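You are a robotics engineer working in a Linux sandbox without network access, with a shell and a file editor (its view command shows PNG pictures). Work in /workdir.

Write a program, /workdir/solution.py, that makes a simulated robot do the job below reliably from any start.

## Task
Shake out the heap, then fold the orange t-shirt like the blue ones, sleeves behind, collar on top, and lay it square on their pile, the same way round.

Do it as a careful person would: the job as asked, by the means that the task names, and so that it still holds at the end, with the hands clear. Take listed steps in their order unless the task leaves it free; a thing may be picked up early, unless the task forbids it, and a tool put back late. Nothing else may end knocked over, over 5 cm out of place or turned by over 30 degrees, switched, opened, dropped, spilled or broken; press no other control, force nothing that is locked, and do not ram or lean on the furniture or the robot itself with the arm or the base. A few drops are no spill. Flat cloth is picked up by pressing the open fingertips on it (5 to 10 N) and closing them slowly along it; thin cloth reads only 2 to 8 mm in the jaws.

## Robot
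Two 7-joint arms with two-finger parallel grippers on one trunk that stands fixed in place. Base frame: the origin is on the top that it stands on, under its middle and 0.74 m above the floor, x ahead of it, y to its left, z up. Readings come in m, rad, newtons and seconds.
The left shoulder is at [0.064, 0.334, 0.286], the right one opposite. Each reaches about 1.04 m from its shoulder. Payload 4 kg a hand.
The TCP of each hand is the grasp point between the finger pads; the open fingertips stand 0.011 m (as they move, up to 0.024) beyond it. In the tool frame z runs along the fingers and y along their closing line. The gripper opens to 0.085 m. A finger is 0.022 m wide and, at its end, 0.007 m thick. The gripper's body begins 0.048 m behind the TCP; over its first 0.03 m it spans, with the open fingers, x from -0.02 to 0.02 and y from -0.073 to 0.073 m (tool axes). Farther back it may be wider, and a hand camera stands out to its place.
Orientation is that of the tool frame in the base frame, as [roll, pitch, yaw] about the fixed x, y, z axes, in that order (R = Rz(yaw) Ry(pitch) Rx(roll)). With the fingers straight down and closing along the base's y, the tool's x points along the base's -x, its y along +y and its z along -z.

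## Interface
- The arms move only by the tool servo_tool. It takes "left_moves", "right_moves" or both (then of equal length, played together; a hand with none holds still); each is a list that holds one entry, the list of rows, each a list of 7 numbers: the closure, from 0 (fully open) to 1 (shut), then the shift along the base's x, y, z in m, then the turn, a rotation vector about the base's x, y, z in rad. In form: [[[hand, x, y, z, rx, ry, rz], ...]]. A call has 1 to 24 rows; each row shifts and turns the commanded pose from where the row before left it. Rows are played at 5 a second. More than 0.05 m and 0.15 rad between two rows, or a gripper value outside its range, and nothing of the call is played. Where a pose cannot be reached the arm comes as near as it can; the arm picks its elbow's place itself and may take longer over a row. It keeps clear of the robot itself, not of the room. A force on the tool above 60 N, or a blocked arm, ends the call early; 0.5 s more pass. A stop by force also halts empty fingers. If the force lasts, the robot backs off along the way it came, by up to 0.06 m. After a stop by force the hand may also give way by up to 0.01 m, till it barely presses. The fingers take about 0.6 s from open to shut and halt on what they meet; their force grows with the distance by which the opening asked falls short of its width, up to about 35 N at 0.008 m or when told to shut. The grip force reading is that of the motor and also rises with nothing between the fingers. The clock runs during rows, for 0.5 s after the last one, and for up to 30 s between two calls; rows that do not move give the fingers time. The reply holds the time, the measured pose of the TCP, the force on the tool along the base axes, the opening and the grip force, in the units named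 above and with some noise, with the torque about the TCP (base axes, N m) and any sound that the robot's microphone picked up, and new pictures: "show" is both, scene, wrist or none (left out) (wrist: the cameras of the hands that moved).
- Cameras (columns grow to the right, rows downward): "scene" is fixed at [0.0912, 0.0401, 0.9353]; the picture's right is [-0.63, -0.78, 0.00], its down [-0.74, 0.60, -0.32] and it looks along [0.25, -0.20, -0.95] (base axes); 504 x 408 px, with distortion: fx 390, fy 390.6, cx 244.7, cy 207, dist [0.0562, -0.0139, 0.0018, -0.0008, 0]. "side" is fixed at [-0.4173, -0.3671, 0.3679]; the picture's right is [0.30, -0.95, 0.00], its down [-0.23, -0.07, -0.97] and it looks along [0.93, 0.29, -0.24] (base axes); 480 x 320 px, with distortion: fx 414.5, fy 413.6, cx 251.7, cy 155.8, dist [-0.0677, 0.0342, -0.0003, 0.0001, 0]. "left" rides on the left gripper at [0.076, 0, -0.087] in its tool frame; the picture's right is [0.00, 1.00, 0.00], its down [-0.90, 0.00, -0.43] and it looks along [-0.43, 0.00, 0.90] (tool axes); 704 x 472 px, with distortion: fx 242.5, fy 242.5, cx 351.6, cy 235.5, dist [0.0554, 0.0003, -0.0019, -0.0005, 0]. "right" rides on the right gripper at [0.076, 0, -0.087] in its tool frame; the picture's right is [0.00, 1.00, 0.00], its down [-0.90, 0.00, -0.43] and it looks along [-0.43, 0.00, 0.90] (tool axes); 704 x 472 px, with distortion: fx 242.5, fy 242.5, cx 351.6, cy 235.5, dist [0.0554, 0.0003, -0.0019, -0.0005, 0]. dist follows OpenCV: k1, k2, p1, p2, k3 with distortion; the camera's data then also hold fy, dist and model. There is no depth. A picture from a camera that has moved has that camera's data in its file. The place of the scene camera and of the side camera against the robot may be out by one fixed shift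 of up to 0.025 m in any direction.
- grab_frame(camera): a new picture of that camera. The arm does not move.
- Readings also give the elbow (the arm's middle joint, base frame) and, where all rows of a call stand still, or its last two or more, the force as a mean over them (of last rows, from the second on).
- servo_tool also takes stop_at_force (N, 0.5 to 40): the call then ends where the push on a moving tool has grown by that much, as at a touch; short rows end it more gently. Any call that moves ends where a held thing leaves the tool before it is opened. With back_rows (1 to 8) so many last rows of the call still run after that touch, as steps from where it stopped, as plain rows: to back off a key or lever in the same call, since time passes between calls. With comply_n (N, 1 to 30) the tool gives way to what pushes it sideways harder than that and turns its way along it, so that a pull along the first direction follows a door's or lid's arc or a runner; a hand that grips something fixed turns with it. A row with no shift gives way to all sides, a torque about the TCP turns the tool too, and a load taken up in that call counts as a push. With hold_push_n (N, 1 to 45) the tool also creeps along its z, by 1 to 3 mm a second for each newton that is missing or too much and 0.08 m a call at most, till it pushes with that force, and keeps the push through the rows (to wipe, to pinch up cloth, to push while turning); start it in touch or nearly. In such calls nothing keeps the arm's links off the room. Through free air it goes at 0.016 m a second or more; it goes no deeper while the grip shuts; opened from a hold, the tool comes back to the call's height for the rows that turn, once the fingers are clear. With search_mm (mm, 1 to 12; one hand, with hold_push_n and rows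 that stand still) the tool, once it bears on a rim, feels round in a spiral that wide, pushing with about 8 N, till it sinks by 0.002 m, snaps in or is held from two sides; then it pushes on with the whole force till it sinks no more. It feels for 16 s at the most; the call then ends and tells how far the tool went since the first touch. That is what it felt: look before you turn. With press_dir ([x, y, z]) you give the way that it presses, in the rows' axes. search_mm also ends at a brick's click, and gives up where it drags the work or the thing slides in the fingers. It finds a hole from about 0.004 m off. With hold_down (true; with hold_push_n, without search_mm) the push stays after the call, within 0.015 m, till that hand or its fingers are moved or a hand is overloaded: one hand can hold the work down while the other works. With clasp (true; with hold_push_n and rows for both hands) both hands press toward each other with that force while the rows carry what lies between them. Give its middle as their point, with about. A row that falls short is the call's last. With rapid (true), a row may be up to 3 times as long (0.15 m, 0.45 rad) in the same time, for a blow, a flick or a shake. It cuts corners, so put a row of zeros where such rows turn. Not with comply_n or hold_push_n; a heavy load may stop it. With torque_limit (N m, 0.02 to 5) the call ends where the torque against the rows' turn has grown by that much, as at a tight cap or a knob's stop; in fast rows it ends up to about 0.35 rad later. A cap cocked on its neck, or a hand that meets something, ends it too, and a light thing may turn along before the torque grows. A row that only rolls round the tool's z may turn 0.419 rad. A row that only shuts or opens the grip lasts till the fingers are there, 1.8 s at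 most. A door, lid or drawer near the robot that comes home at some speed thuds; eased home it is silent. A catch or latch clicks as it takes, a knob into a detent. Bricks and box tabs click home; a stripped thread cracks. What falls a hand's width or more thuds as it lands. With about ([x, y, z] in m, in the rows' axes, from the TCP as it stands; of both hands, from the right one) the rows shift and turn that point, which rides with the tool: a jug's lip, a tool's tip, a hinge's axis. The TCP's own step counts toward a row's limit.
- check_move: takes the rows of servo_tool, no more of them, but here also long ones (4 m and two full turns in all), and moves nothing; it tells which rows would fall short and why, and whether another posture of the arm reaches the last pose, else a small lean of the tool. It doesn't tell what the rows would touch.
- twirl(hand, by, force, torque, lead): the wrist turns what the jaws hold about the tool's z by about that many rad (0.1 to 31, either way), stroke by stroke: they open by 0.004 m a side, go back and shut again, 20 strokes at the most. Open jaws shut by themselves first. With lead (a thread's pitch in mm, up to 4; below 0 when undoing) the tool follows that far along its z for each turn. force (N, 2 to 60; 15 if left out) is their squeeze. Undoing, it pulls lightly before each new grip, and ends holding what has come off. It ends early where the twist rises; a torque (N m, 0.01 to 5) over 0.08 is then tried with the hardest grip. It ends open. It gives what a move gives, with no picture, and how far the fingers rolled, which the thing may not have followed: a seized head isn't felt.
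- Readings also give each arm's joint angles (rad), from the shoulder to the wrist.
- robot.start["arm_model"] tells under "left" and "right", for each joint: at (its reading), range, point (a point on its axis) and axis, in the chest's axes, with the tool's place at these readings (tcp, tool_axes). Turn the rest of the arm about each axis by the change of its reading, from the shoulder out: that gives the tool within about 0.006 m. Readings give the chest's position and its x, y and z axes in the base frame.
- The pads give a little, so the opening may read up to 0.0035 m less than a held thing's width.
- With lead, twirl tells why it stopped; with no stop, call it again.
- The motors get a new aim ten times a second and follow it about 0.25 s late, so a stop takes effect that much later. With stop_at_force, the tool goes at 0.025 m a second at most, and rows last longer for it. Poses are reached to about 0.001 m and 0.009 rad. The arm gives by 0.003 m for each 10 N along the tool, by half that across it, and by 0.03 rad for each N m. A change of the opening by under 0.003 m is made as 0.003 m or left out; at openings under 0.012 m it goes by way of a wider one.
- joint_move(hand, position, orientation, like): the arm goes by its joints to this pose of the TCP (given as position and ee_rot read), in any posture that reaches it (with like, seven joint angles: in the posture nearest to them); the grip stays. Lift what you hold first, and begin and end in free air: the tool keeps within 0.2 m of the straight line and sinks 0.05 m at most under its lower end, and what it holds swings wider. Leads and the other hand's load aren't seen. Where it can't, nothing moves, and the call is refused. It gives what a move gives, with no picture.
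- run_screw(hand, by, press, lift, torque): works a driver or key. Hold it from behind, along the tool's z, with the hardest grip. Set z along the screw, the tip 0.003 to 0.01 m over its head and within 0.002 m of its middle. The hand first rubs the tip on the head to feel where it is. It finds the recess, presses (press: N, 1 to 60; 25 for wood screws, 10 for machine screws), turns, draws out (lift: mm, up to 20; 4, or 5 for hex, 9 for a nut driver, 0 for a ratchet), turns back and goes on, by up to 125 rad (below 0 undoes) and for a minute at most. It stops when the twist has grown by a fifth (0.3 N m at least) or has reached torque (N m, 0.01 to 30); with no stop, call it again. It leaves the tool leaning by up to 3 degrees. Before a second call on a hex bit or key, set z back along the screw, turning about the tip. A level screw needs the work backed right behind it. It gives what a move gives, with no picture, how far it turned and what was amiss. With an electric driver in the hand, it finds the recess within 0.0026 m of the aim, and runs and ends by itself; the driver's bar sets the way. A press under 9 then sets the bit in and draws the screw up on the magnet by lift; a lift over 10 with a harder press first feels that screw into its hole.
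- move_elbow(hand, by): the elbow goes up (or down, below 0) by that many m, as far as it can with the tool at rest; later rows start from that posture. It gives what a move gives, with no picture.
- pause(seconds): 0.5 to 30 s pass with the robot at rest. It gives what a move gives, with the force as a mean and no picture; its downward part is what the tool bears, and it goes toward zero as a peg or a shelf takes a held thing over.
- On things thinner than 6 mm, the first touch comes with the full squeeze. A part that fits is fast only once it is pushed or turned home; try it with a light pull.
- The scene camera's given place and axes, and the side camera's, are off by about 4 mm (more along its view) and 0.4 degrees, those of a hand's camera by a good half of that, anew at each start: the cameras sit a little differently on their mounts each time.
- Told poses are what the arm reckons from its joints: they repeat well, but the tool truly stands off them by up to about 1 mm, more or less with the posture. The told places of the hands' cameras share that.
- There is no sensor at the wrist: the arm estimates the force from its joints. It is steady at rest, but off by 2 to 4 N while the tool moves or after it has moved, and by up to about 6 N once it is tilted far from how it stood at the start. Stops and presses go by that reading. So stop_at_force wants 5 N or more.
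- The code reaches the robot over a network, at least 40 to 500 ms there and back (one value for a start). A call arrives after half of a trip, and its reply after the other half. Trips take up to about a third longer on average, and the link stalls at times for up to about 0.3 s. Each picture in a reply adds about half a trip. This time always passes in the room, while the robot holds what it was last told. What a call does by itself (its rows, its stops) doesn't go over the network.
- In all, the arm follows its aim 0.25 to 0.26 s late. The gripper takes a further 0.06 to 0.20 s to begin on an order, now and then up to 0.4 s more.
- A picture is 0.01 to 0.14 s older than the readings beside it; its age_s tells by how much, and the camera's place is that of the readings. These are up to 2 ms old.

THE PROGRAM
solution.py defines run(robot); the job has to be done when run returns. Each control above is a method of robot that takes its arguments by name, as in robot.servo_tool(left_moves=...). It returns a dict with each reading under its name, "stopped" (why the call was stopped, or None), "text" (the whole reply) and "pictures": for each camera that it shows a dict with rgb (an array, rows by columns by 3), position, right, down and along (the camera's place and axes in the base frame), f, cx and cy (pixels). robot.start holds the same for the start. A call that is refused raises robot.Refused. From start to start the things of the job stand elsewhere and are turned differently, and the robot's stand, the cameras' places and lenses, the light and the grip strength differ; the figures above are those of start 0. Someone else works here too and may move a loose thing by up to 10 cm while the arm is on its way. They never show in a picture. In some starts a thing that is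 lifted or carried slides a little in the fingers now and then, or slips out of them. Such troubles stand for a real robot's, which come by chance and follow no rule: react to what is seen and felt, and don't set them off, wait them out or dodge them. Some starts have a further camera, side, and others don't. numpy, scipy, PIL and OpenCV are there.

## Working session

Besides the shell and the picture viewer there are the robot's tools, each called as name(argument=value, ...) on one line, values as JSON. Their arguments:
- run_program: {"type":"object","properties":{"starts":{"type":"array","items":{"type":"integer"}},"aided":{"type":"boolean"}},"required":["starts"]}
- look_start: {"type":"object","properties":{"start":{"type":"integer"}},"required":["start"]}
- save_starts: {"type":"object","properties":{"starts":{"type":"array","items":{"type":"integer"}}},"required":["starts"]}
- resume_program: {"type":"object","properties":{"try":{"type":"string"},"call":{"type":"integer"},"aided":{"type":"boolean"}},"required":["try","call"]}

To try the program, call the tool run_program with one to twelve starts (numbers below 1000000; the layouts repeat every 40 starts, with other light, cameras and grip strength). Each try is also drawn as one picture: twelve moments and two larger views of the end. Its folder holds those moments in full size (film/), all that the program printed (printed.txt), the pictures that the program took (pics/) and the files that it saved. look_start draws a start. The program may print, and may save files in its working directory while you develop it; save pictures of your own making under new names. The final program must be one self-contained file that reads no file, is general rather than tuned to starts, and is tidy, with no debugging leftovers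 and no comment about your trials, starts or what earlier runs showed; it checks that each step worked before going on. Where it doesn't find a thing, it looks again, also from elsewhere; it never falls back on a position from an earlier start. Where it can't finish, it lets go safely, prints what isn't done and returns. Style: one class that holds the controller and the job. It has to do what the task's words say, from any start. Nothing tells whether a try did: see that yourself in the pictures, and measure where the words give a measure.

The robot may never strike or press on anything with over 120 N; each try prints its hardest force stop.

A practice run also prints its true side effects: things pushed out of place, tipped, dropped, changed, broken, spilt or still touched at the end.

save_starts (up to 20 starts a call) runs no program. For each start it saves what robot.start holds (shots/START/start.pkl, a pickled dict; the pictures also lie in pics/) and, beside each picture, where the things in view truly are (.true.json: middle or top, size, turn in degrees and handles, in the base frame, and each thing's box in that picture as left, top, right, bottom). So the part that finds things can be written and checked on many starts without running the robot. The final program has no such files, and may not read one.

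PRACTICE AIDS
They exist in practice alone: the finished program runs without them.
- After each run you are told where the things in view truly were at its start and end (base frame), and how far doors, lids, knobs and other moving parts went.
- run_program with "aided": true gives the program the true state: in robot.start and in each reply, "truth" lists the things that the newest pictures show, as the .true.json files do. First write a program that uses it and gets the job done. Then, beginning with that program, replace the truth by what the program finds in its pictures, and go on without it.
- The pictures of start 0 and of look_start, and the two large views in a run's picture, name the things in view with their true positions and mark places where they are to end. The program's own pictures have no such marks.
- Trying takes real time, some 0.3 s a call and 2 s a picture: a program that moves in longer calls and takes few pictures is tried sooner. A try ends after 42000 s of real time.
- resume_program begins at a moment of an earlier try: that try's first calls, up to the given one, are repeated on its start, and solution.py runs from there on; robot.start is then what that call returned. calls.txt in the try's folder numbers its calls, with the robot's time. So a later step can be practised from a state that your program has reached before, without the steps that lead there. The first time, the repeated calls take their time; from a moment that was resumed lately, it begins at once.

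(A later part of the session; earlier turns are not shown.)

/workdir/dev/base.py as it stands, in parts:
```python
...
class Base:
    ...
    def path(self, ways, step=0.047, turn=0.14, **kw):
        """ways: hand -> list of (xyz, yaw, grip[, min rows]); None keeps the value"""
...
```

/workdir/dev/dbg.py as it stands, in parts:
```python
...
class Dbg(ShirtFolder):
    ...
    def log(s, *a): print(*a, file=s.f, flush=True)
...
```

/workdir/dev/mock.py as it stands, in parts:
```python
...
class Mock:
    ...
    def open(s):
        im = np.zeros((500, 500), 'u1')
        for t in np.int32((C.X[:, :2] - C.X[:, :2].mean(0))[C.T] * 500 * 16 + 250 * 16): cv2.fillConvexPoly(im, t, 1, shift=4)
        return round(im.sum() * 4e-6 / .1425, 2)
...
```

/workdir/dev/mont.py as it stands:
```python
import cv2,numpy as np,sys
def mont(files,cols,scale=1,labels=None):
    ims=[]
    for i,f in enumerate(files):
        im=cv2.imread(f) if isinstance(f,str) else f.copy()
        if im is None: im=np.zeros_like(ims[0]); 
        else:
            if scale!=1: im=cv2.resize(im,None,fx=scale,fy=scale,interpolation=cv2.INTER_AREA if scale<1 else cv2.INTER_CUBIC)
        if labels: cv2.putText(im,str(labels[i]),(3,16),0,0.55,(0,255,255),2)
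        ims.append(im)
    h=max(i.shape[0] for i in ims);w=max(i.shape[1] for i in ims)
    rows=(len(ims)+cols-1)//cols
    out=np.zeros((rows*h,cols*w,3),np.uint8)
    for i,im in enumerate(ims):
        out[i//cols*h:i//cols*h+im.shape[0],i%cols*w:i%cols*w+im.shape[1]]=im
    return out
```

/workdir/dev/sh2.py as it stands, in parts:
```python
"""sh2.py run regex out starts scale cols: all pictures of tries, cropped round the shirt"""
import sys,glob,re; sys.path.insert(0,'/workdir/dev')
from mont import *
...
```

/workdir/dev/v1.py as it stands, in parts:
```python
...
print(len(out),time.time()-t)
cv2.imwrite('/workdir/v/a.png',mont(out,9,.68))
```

View /workdir/v/c.png

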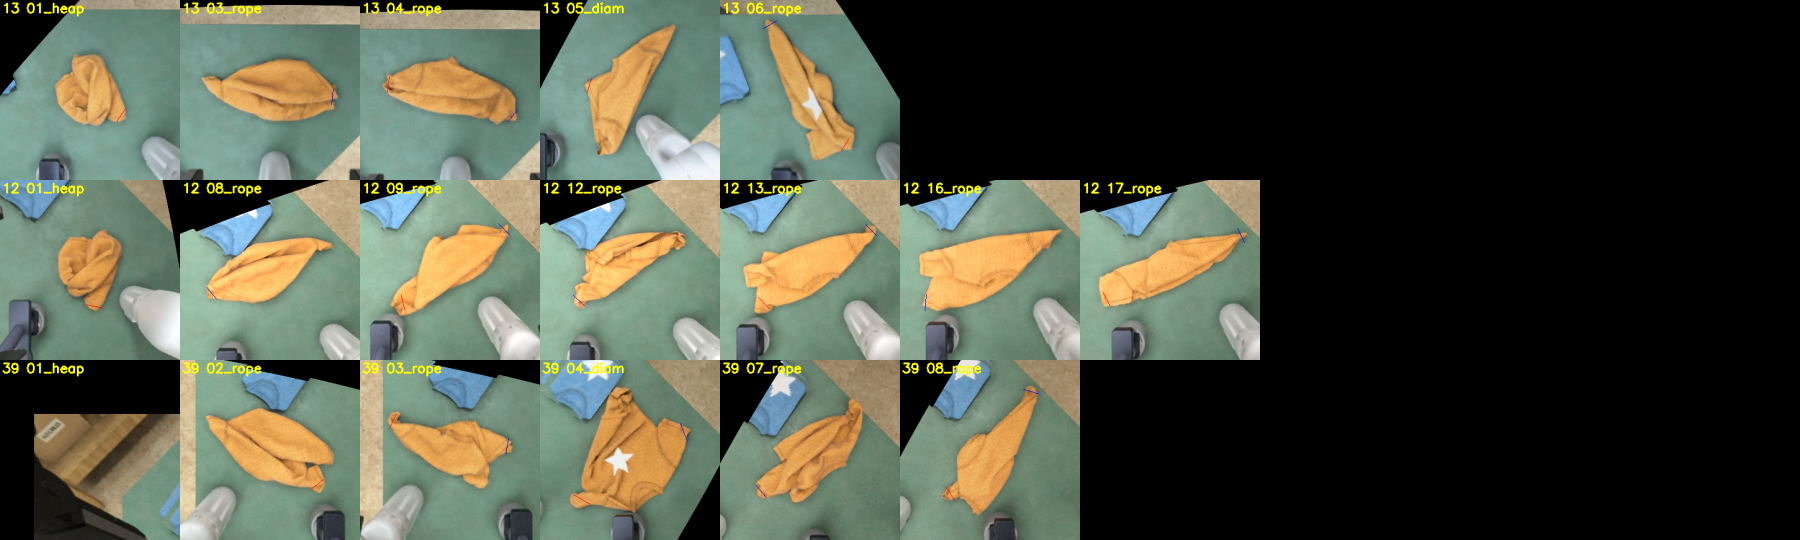

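View /workdir/v/d.png

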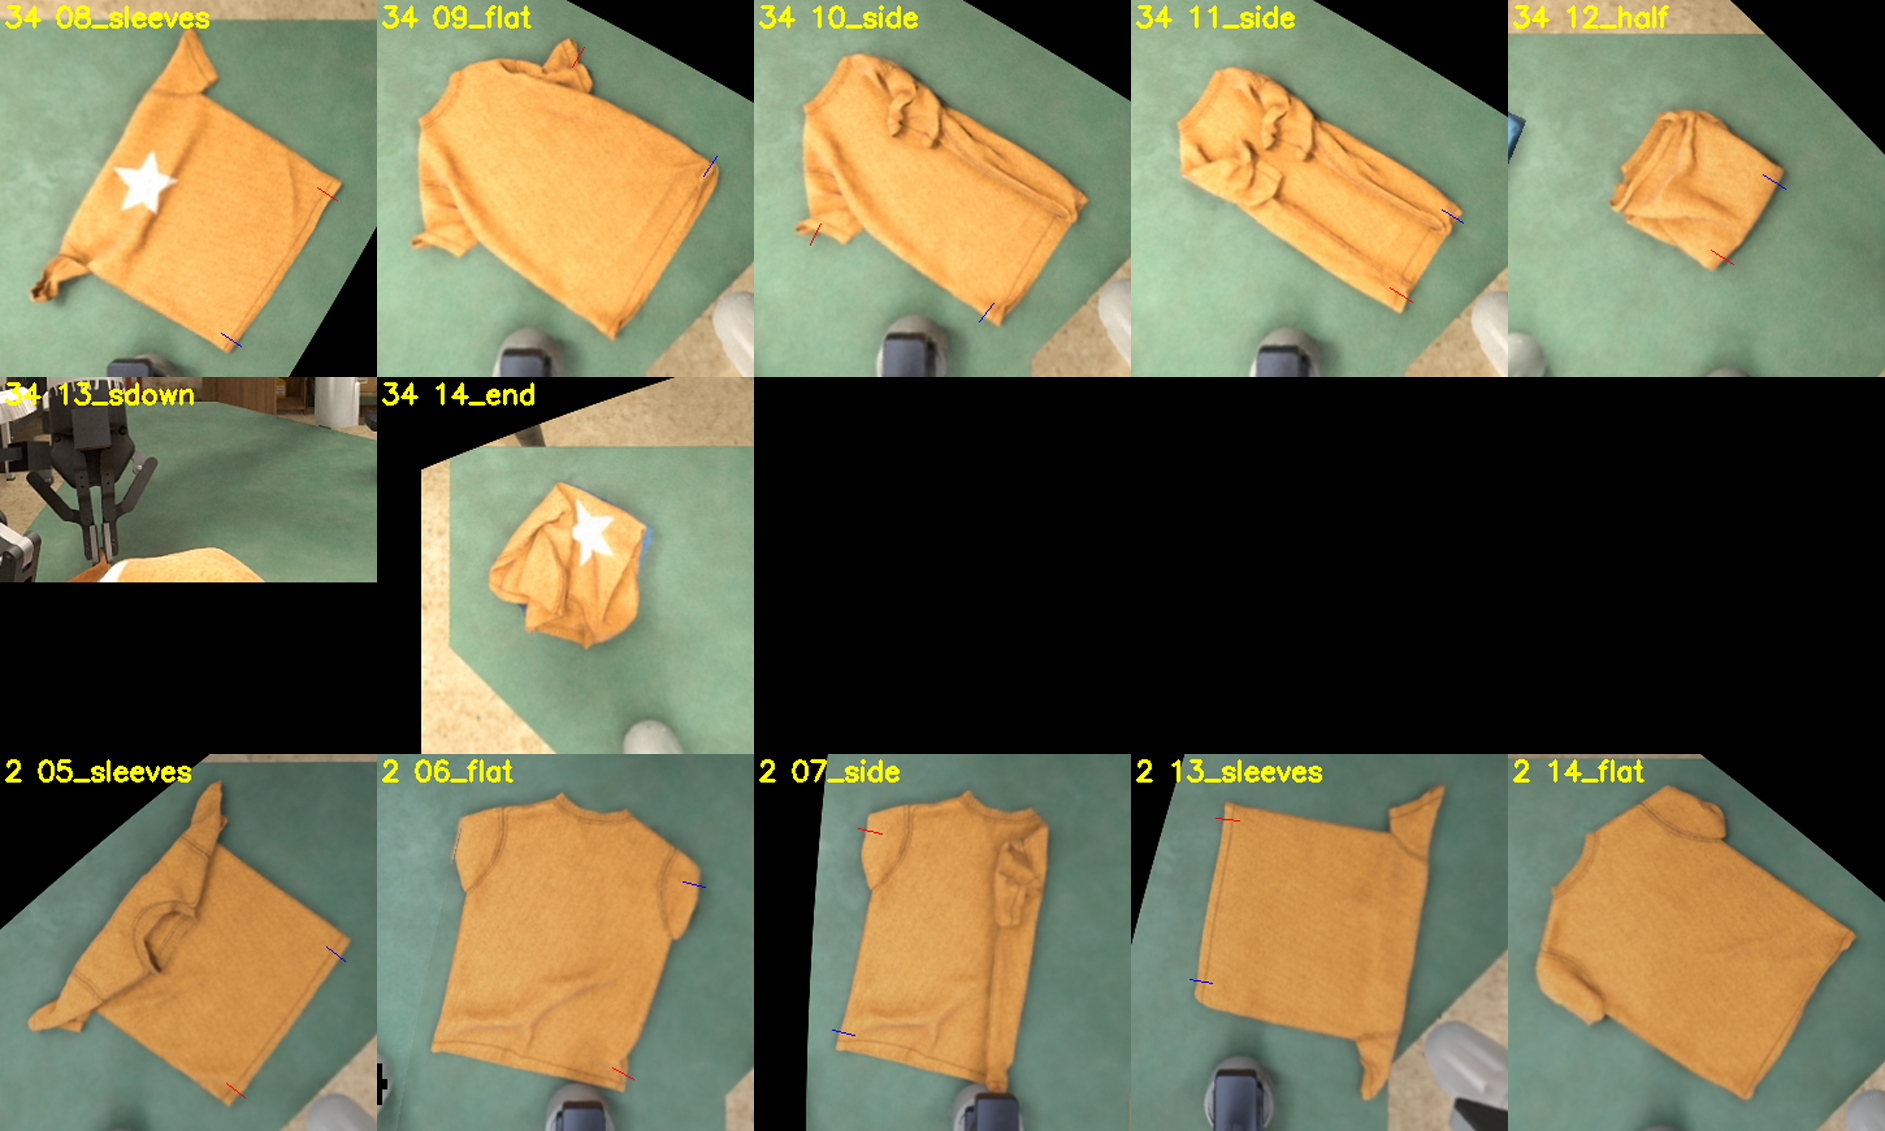

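View /workdir/runs/009_start34/film.png

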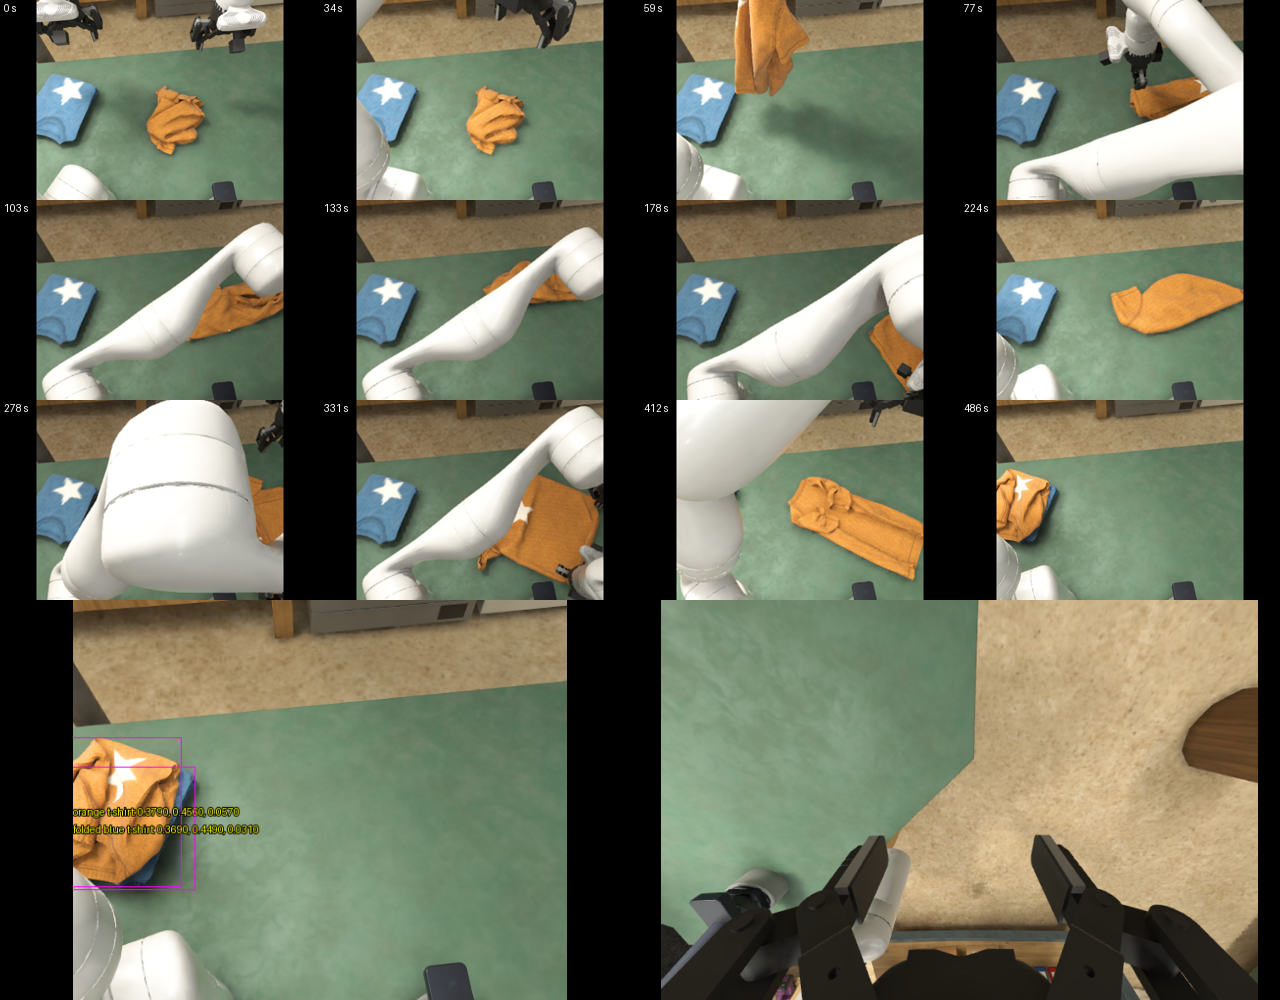

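```bash
cd /workdir; sed -n 60,260p dev/e4.py | cut -c1-220; for d in runs/008_*; do echo $d $(grep variant $d/log.txt) $(ls $d | grep '^m' | tr '\n' ' '); done | cut -c1-330
```

```text
        self.pinch(dict(zip(HANDS, g)), inward={h: -vec(a[1]) for h, a in zip(HANDS, g)})
        return np.linalg.norm(g[0][0] - g[1][0])
    def flatten(self):
        self.view = False; c = np.array([0.371, -0.108])
        for h in HANDS: self.posture(h, self.park(h), 0.0)
        pts = self.look(c, "heap")
        k = np.array(self.truth["own_corners"][3][:2]); c = pts.mean(0)
        tip = pts[np.argmax(np.linalg.norm(pts - c, axis=1) - 2 * np.maximum(np.linalg.norm(pts - k, axis=1) - .05, 0))]
        h, o, s, mid = "right", "left", -1, np.array([0.36, -0.108])
        g = self.corner(pts, tip, 0.016); self.pinch({h: g}, .05, inward={h: -vec(g[1])})
        def P(y, z): return np.r_[mid + [0, s * y], z]
        for it in range(5):
            self.go({h: [W(np.r_[self.pos(h)[:2], 0.15]), W(P(-0.2, 0.53), self.near_yaw(h, P(0, 0), self.yaw(h)) if it == 0 else None)]})
            if it != 1: self.go({h: [W(P(-0.2, z)) for z in (.42, .54, .42, .52)]}, step=0.13, turn=0.4, rapid=True)
            self.go({h: [W(P(-0.1, 0.38)), W(P(0.17, 0.08)), W(P(0.21, 0.055))], o: [W(), W(np.r_[0.42, mid[1] - s * 0.23, 0.3], 0.0, 0), W()]})
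            im = top(self.snap(o)[0], 0.005); self.save(im, "rope"); self.say("rope")
            pts = blob(orange(im) & (GX < self.edge), mid); d = np.linalg.norm(pts - self.pos(h)[:2], axis=1)
            if self.last[h + "_grip_width"] < .0012: self.log("LOST"); self.path({h: [W(self.pos(h) + [0, 0, .1], g=0)]}); d *= .5
            g = self.corner(pts, pts[np.argmax(d)], .018)
            span = d.max() - .018; self.log("span", span)
            if span < .2: self.release([h], w=.05); self.fast({h: [W(self.park(h), 0.0, 0)]})
            self.pinch({o: g}, .05, inward={o: -vec(g[1])})
            if span > 0.365: break
            if span >= .2: self.release([h], w=.05); self.fast({h: [W(np.r_[self.pos(h)[:2], .25], g=0), W(self.park(h), 0.0)]})
            h, o, s = o, h, -s
        pts = self.lay2(span + 0.035, 0.27, np.array([0.51, mid[1]]), np.array([1.0, 0]), "diam", True)
        for it in range(4):
            K = np.array(self.truth["own_corners"])[:, :2]; cont = cv2.convexHull(pts.astype("f4"))
            depth = [cv2.pointPolygonTest(cont, tuple(map(float, k)), True) for k in K]; self.log("depth", np.round(depth, 3))
            if max(depth[:2]) < (0.025 if it == 0 else 0.07) and np.linalg.norm(K[0] - K[1]) > 0.2:
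                self.tips(pts, (0, 1), 0.016)
                far = (K[1, 1] > K[0, 1]) != self.v.startswith("FU")
                if self.v.startswith("FU"): far = far
                self.far = far
                pts = self.lay2(0.292, 0.40, np.array([0.185, -0.08] if far else [0.585, -0.1]), -vec(-.14) if far else vec(-.1), "flat", it > 1)
                if self.truth["lies_open"] > 0.8: break
            else:
                d = self.tips(pts, (2, 3), 0.022)
                pts = self.lay2(max(0.41, d), 0.3, np.array([0.54, mid[1]]), np.array([1.0, 0]), "sleeves", True)
        return pts
    def frame(self, pts, ey):
        """shirt's axes from its outline"""
        ey = unit(ey)
        for it in range(2):
            Q = np.c_[pts @ -perp(ey), pts @ ey]; y0 = np.percentile(Q[:, 1], 1); L = np.percentile(Q[:, 1], 99.5) - y0
            ys = np.linspace(.04, .21 if L > .3 and np.ptp(Q[:, 0]) > .27 else L - .05, 8); m = [(lambda x: (x.min() + x.max()) / 2)(Q[abs(Q[:, 1] - y0 - y) < .004, 0]) for y in ys]
            k, b = np.polyfit(ys, m, 1)
            if it == 0: ey = unit(ey - perp(ey) * np.clip(k, -.15, .15))
        self.ey, self.ex = ey, -perp(ey); self.O = self.ex * np.mean(m) + ey * y0
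        return self.local(pts)
    def local(self, pts): return np.c_[(pts - self.O) @ self.ex, (pts - self.O) @ self.ey]
    def P(self, x, y, z): return np.r_[self.O + self.ex * x + self.ey * y, z]
    def relook(self, tag, y=0.21): 
        pts = self.look(self.P(0, y, 0)[:2], tag); self.pts = pts
        if MOCK: self.robot.film.append(self.robot.topview())
        Q = self.local(pts); self.log("  extent", Q.min(0).round(3), Q.max(0).round(3)); return Q
    def xs(self, Q, y): x = Q[abs(Q[:, 1] - y) < .008, 0]; return x.min(), x.max()
    def ys(self, Q, x): y = Q[abs(Q[:, 0] - x) < .008, 1]; return y.min(), y.max()
    def along(self, a, b):
        """hands for two points on a line that runs away from the robot"""
        pa, pb = self.P(*a, 0), self.P(*b, 0); near, far = (a, b) if pa[0] < pb[0] else (b, a)
        return {"left": near, "right": far} if min(pa, pb, key=lambda p: p[0])[1] < -0.06 else {"right": near, "left": far}
    def across(self, a, b): return dict(zip(HANDS, sorted((a, b), key=lambda q: -self.P(*q, 0)[1])))
    def side(self, Q, s, f, w, inset, k, pitch, still):
        i = (s + 1) // 2; xe = self.xs(Q, 0.035)[i]; xm = self.xs(Q, 0.15)[i]
        hem = (xe - s * inset, self.ys(Q, xe - s * .025)[0] + 0.02)
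        U = Q[Q[:, 1] > .2]; t = U[np.argmax(U @ [s * .93, .37])]; y = t[1] - 0.024; sl = (self.xs(Q, y)[i] - s * inset, y)
        K = self.along(hem, sl); line = xm - s * (0.157 - f - (1 - still) * w * .3); self.log("side", s, np.round(hem, 3), np.round(sl, 3), line)
        self.pinch({h: (self.P(*q, 0), ang(self.ey)) for h, q in K.items()}, w, inward={h: -s * self.ex for h in K}, still=still)
        self.go({h: [W(self.P(line + (x - line) * np.cos(a), y, .026 + abs(x - line) * k * np.sin(a) + .014 * a / np.pi), lean=-s * self.ex * pitch * a / np.pi) for a in np.linspace(0, np.pi, 9)[1:]] for h, (x, y) in K.i
        self.film("side"); self.release(away=-s * self.ex * 0.012)
        return self.relook("side")
    def under(self, Q, s, f):
        i = (s + 1) // 2; line = self.xs(Q, 0.15)[i] - s * (0.157 - f); lo, hi = self.ys(Q, line)
        K = self.along((line, lo + .02), (line, hi - .025))
        self.pinch({h: (self.P(*q, 0), ang(self.ey)) for h, q in K.items()}, .05, inward={h: -s * self.ex for h in K})
        self.go({h: [W(self.P(x - s * dx, y, z), n=2) for dx, z in ((.02, .07), (.08, .15), (.12, .18), (.08, .14), (.03, .07), (-.01, .036))] for h, (x, y) in K.items()})
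        self.film("under"); self.release(); return self.relook("under")
    def ends(self, Q, end, inset, xin, w, lean=0.15, across=False, still=1):
        """pinch two corners of the low (0) or high (1) end"""
        sg = 1 if end else -1; yb = self.ys(Q, np.median(Q[:, 0]))[end] - sg * 0.05; lo, hi = self.xs(Q, yb)
        K = self.across(*[(x, self.ys(Q, x + (np.sign((lo + hi) / 2 - x) * .015 if across else 0))[end] - sg * inset) for x in (lo + xin, hi - xin)])
        out = {h: self.ex * np.sign(q[0] - (lo + hi) / 2) for h, q in K.items()}; self.log("ends", {h: np.round(q, 3) for h, q in K.items()})
        if across: self.pinch({h: (self.P(*q, 0), 0.0 + wrap(2 * ang(self.ey)) / 2) for h, q in K.items()}, w, inward={h: -out[h] for h in K}, still=still); self.leans = {h: np.zeros(2) for h in HANDS}
        else: self.pinch({h: (self.P(*q, 0), ang(out[h])) for h, q in K.items()}, w, True, lean, inward={h: -sg * self.ey for h in K}, still=still)
        return K, {h: o * lean for h, o in out.items()}
    def half(self, K, L, y1, k, pitch):
        y0 = np.mean([q[1] for q in K.values()]); d = self.ey * np.sign(y1 - y0)
        self.go({h: [W(self.P(x, (y0 + y1) / 2 + (y0 - y1) / 2 * np.cos(a) + (y - y0) * (1 - a / np.pi), .026 + k * np.sin(a) + .022 * a / np.pi), lean=L[h] + d * pitch * a / np.pi) for a in np.linspace(0, np.pi, 15)[1:]
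        self.film("half"); self.release(away=d * 0.012)
        return self.relook("half", y1 + (y0 - y1) / 4)
    def G(self, x, y, z): return np.r_[self.pc + self.py * y + perp(self.py) * -x, z]
    def onto(self, L, length, end, d, pitch=0.0, zend=0.088):
        """hang from both hands and drag along d (+1: toward the robot) to the pile's y = end"""
        a, b = self.pos("left"), self.pos("right"); half = np.linalg.norm(a - b) / 2 + .003; X = {"left": half, "right": -half}
        turn = wrap(ang(self.G(1, 0, 0) - self.G(0, 0, 0)) - ang(a - b)); top = length + .03
        self.go({h: [W(self.pos(h) + [0, 0, .03], n=2), W(self.pos(h) + np.r_[(self.pts.mean(0) - (a + b)[:2] / 2) * 1.2, top + .04], n=7, lean=L[h])] for h in HANDS}); self.film("lift")
        self.go({h: [W(self.G(X[h], end - d * (length + .03), top + .06), self.yaw(h) + turn, n=10), W(n=2)] for h in HANDS}); self.film("over")
        self.go({h: [W(self.G(X[h], end - d * (length + .01), top + .02), n=2), W(self.G(X[h], end - d * length * .55, top * .55 + .045), n=4), W(self.G(X[h], end - d * .03, zend + .012), n=4, lean=L[h] + self.py * d * p
        self.film("down"); self.release(away=self.py * d * .015, w=.04)
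    def fold(self, pts, ey):
        self.view = not MOCK; v = self.v; Q = self.frame(pts, ey); self.log("frame", self.O, self.ey)
        if v.startswith("FU"):
            for s in (1, -1): Q = self.under(Q, s, .092)
        else:
            par = {"HO.a": (.04, .026, .7, .4, 1), "HO.b": (.04, .006, .7, .0, 0), "HO.c": (.03, .026, .9, .4, 1), "HO.d": (.035, .02, .7, 0, 1), "CO.a": (.04, .01, .6, .3, 0), "UL.a": (.03, .02, .8, .3, 1), "HO.side": (
            for s in (1, -1): Q = self.side(Q, s, {"HO.b": .1, "HO.d": .1, "UL.a": .1}.get(v, .094), *par)
        Q = self.frame(self.pts, self.ey); top = Q[:, 1].max(); self.log("strip", top, [np.round(self.xs(Q, y), 3) for y in (.03, .12, .21, .3, .36)])
        if v.startswith("HO"):
            dep = {"HO.b": .02, "HO.c": .03}.get(v, .026); K, L = self.ends(Q, 0, dep, .022, .04); y1 = self.ys(Q, .07)[1] - dep - {"HO.a": .012, "HO.d": .02}.get(v, .0)
            Q = self.half(K, L, y1, .12, .25)
            if v == "HO.side": K, L = self.ends(Q, 1, .018, .03, .05, across=True); self.onto(L, .2, .075, 1)
            else:
                dep, w, still = {"HO.a": (.04, .06, 1), "HO.b": (.01, .06, 0), "HO.c": (.03, .05, 1), "HO.d": (.05, .06, 1)}[v]
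                K, L = self.ends(Q, 1, dep, .022, w, still=still); self.onto(L, .21 - max(dep, .03), .105 - max(dep, .03), 1, .3)
        if v.startswith("CO"):
            K, L = self.ends(Q, 1, .035, {"CO.a": .038, "CO.drag": .03}.get(v, .024), .05)
            Q = self.half(K, L, .04, {"CO.a": .06, "CO.drag": .09, "CO.fold": .04}.get(v, .14), .25)
            if v == "CO.a": K, L = self.ends(Q, 0, .04, .022, .06); self.onto(L, .17, .065, 1, .3)
            if v == "CO.fold": K, L = self.ends(Q, 1, .03, .02, .05); self.slide(K, .0)
            if v == "CO.drag":
                s = 1 if self.ex[1] > 0 else -1; lo, hi = self.ys(Q, 0.06 * s); K = self.along(*[(self.xs(Q, y)[(s + 1) // 2] - s * .03, y) for y in (lo + .025, hi - .025)])
                self.pinch({h: (self.P(*q, 0), 0.0) for h, q in K.items()}, .05, inward={h: -s * self.ex for h in K}, still=1); self.slide(K, .0)
            if v == "CO.carry":
                y = (Q[:, 1].min() + Q[:, 1].max()) / 2; lo, hi = self.xs(Q, y); K = self.across((lo + .022, y), (hi - .022, y))
                self.pinch({h: (self.P(*q, 0), 0.0) for h, q in K.items()}, .045, inward={h: -np.sign(q[0]) * self.ex for h, q in K.items()}, still=1); self.slide(K, .06)
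        if v.startswith("UL"):
            K, L = self.ends(Q, 1, .035, .03, .05); half = np.linalg.norm(self.pos("left") - self.pos("right")) / 2 + .003; X = {"left": half, "right": -half}; d = 1 if self.far else -1
            turn = wrap(ang(self.G(1, 0, 0) - self.G(0, 0, 0)) - ang(self.pos("left") - self.pos("right")))
            self.go({h: [W(self.pos(h) + [0, 0, .03], n=2), W(self.P(K[h][0], .2, .28), n=7), W(self.P(K[h][0], .1, .48), n=5)] for h in HANDS}); self.film("lift")
            self.go({h: [W(self.G(X[h], d * .13, .48), self.yaw(h) + turn, n=10), W(n=2)] for h in HANDS}); self.film("over")
            way = ((.12, .44), (0, .34), (-.11, .24), (-.09, .21), (0, .16), (.05, .11), (.07, .088)) if v == "UL.a" else ((.13, .44), (0, .33), (-.13, .23), (-.09, .17), (0, .11), (.07, .09))
            self.go({h: [W(self.G(X[h], d * y, z), n=3) for y, z in way[:3]] for h in HANDS}); self.film("mid")
            self.go({h: [W(self.G(X[h], d * y, z), n=3) for y, z in way[3:]] for h in HANDS}); self.film("down"); self.release(away=self.py * d * .015, w=.04)
        if v.startswith("FU"):
            lo, hi = self.xs(Q, .2); K = self.across((lo + .02, .2), (hi - .02, .2)); out = {h: self.ex * np.sign(q[0] - (lo + hi) / 2) for h, q in K.items()}
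            self.pinch({h: (self.P(*q, 0), ang(out[h])) for h, q in K.items()}, .05, True, .15, {h: -o for h, o in out.items()}); d = 1 if self.far else -1
            self.onto({h: o * .15 for h, o in out.items()}, .22, d * .10, d)
        self.look(self.pc, "end", "left")
        if MOCK: self.robot.film.append(self.robot.topview(self.pc))
    def slide(self, K, lift):
        Q = self.local(self.pts); c = (Q.min(0) + Q.max(0)) / 2; sg = -np.sign(self.ey @ self.py); ey = -self.py * sg; ex = -perp(ey); turn = wrap(ang(ey) - ang(self.ey))
        T = {h: self.pc + ex * (q[0] - c[0]) + ey * (q[1] - c[1]) for h, q in K.items()}; z = .095 + lift
        self.go({h: [W(np.r_[self.pos(h)[:2] + unit(T[h] - self.pos(h)[:2]) * .02, z], n=4), W(np.r_[(self.pos(h)[:2] * .35 + T[h] * .65), z], self.yaw(h) + turn, n=9)] for h in HANDS}); self.film("slide")
        self.go({h: [W(np.r_[T[h], z], n=6), W(np.r_[T[h], .086], n=3)] for h in HANDS}); self.film("down"); self.release(w=.04)
    def job(self):
        self.v = VAR.get(round(self.robot.start["left_position"][1], 4), "HO.a"); self.log("variant", self.v); print(self.v)
        self.pc, self.py = np.array([0.427, 0.242]), vec(np.radians(174))
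        pts = self.flatten(); K = np.array(self.truth["own_corners"])[:, :2]
        self.fold(pts, np.array(self.truth["neck"][:2]) - K[:2].mean(0))
def run(robot):
    e = Exp(robot)
    try: e.job()
    except Exception:
        import traceback; e.log(traceback.format_exc()); print("error")
runs/008_start112 variant HO.b m01_heap.png m02_rope.png m03_shang.png m04_diam.png m05_shang.png m06_sleeves.png m07_shang.png m08_flat.png m09_shang.png m10_sleeves.png m11_shang.png m12_sleeves.png m13_pr.png m14_pl.png m15_sside.png m16_side.png
runs/008_start152 variant HO.side m01_heap.png m02_rope.png m03_shang.png m04_diam.png m05_shang.png m06_sleeves.png m07_shang.png m08_flat.png m09_pl.png m10_pr.png m11_sside.png m12_side.png m13_pr.png m14_pl.png m15_sside.png m16_side.png m17_pl.png m18_pr.png m19_shalf.png m20_half.png m21_pl.png m22_pr.png m23_slift.png m24
runs/008_start192 variant HO.d m01_heap.png m02_rope.png m03_shang.png m04_diam.png m05_shang.png m06_flat.png m07_shang.png m08_flat.png m09_shang.png m10_flat.png m11_shang.png m12_flat.png m13_pl.png m14_pr.png m15_sside.png m16_side.png
runs/008_start232 variant CO.a m01_heap.png m02_rope.png m03_shang.png m04_diam.png m05_shang.png m06_sleeves.png m07_shang.png m08_flat.png m09_pl.png m10_pr.png m11_sside.png m12_side.png m13_pl.png m14_pr.png m15_sside.png m16_side.png m17_pl.png m18_pr.png m19_shalf.png m20_half.png m21_pl.png m22_pr.png m23_slift.png m24_so
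runs/008_start272 variant CO.drag m01_heap.png m02_rope.png m03_shang.png m04_diam.png m05_shang.png m06_sleeves.png m07_shang.png m08_flat.png m09_pl.png m10_pr.png m11_sside.png m12_side.png m13_pr.png m14_pl.png m15_sside.png m16_side.png m17_pl.png m18_pr.png m19_pr.png m20_shalf.png m21_half.png
runs/008_start312 variant CO.carry m01_heap.png m02_rope.png m03_shang.png m04_diam.png m05_shang.png m06_sleeves.png m07_shang.png m08_flat.png m09_pl.png m10_pr.png m11_sside.png m12_side.png m13_pr.png m14_pl.png m15_sside.png m16_side.png m17_pl.png m18_pr.png m19_pr.png m20_shalf.png m21_half.png m22_pl.png m23_pr.png m24_s
runs/008_start352 variant UL.a m01_heap.png m02_rope.png m03_shang.png m04_diam.png m05_shang.png m06_sleeves.png m07_shang.png m08_sleeves.png m09_shang.png m10_sleeves.png m11_shang.png m12_sleeves.png m13_pl.png m14_pr.png m15_sside.png m16_side.png
runs/008_start392 variant FU.a m01_heap.png m02_rope.png m03_shang.png m04_diam.png m05_shang.png m06_sleeves.png m07_shang.png m08_flat.png
runs/008_start432 variant CO.fold m01_heap.png m02_rope.png m03_shang.png m04_diam.png m05_shang.png m06_flat.png m07_shang.png m08_flat.png m09_shang.png m10_flat.png m11_shang.png m12_flat.png m13_pl.png m14_pr.png m15_pl.png m16_pr.png m17_sside.png m18_side.png
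runs/008_start472 variant HO.c m01_heap.png m02_rope.png m03_shang.png m04_diam.png m05_shang.png m06_sleeves.png m07_shang.png m08_flat.png m09_pl.png m10_pr.png m11_sside.png m12_side.png m13_pr.png m14_pl.png m15_sside.png m16_side.png m17_pl.png m18_pr.png m19_shalf.png m20_half.png m21_pl.png m22_pr.png m23_slift.png m24_so
runs/008_start512 variant UL.low m01_heap.png m02_rope.png m03_shang.png m04_diam.png m05_shang.png m06_sleeves.png m07_shang.png m08_flat.png m09_pl.png m10_pr.png m11_sside.png m12_side.png m13_pr.png m14_pl.png m15_sside.png m16_side.png m17_pl.png m18_pr.png m19_slift.png m20_sover.png m21_smid.png m22_sdown.png m23_end.png
runs/008_start72 variant HO.a m01_heap.png m02_rope.png m03_shang.png m04_diam.png m05_shang.png m06_sleeves.png m07_shang.png m08_flat.png m09_pl.png m10_pr.png m11_sside.png m12_side.png m13_pr.png m14_pl.png m15_sside.png m16_side.png m17_pl.png m18_pr.png m19_shalf.png m20_half.png m21_pl.png m22_pr.png m23_slift.png m24_sov
```

```bash
cd /workdir; cat > dev/g1.py <<'E'
import sys,glob,re; sys.path.insert(0,'/workdir/dev')
from mont import *
rows=[]
for s in (72,472,152,232,312,512):
    d=f'/workdir/runs/008_start{s}'; fs=sorted(glob.glob(d+'/m*.png'),key=lambda f:int(re.search(r'/m(\d+)',f)[1]))
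    side=[f for f in fs if f.endswith('_side.png')][-1]; k=fs.index(side)
    r=[]
    for f in [f for f in fs[k:] if not re.search('_p[lr]|shalf',f)][:7]:
        im=cv2.imread(f); a=im.astype(int); m=((a[...,2]>1.9*a[...,0])&(a[...,2]>130)).astype('u1'); m=cv2.morphologyEx(m,cv2.MORPH_OPEN,np.ones((5,5)))
        n,l,st,c=cv2.connectedComponentsWithStats(m); k=1+np.argmax(st[1:,4]) if n>1 else 0; x,y=st[k,:2]+st[k,2:4]//2; N=max(140,int(max(st[k,2:4])*1.3))//2*2
        im=cv2.resize(cv2.copyMakeBorder(im,N,N,N,N,0)[y+N//2:y+N//2+N,x+N//2:x+N//2+N],(300,300),interpolation=cv2.INTER_CUBIC)
        cv2.putText(im,open(d+'/log.txt').read().split()[1]+' '+f.split('/')[-1][4:-4],(3,20),0,.7,(0,255,255),2); r.append(im)
    rows+=r+[np.zeros((300,300,3),'u1')]*(6-len(r)) if len(r)<=6 else r[:6]
cv2.imwrite('/workdir/v/a.png',mont(rows,6,1))
E
python3 dev/g1.py; python3 - <<'E'
import cv2,glob,numpy as np
fs=sorted(glob.glob('/workdir/runs/009_start34/pics/*.png'))[-8:]; print(fs)
ims=[cv2.imread(f) for f in fs]; ims=[cv2.resize(i,(704,472)) for i in ims]
cv2.imwrite('/workdir/v/b.png',np.vstack([np.hstack(ims[i:i+2]) for i in (0,2,4,6)]))
E
```

```text
['/workdir/runs/009_start34/pics/222_left.png', '/workdir/runs/009_start34/pics/223_right.png', '/workdir/runs/009_start34/pics/233_left.png', '/workdir/runs/009_start34/pics/237_left.png', '/workdir/runs/009_start34/pics/242_left.png', '/workdir/runs/009_start34/pics/243_right.png', '/workdir/runs/009_start34/pics/251_side.png', '/workdir/runs/009_start34/pics/257_left.png']
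```

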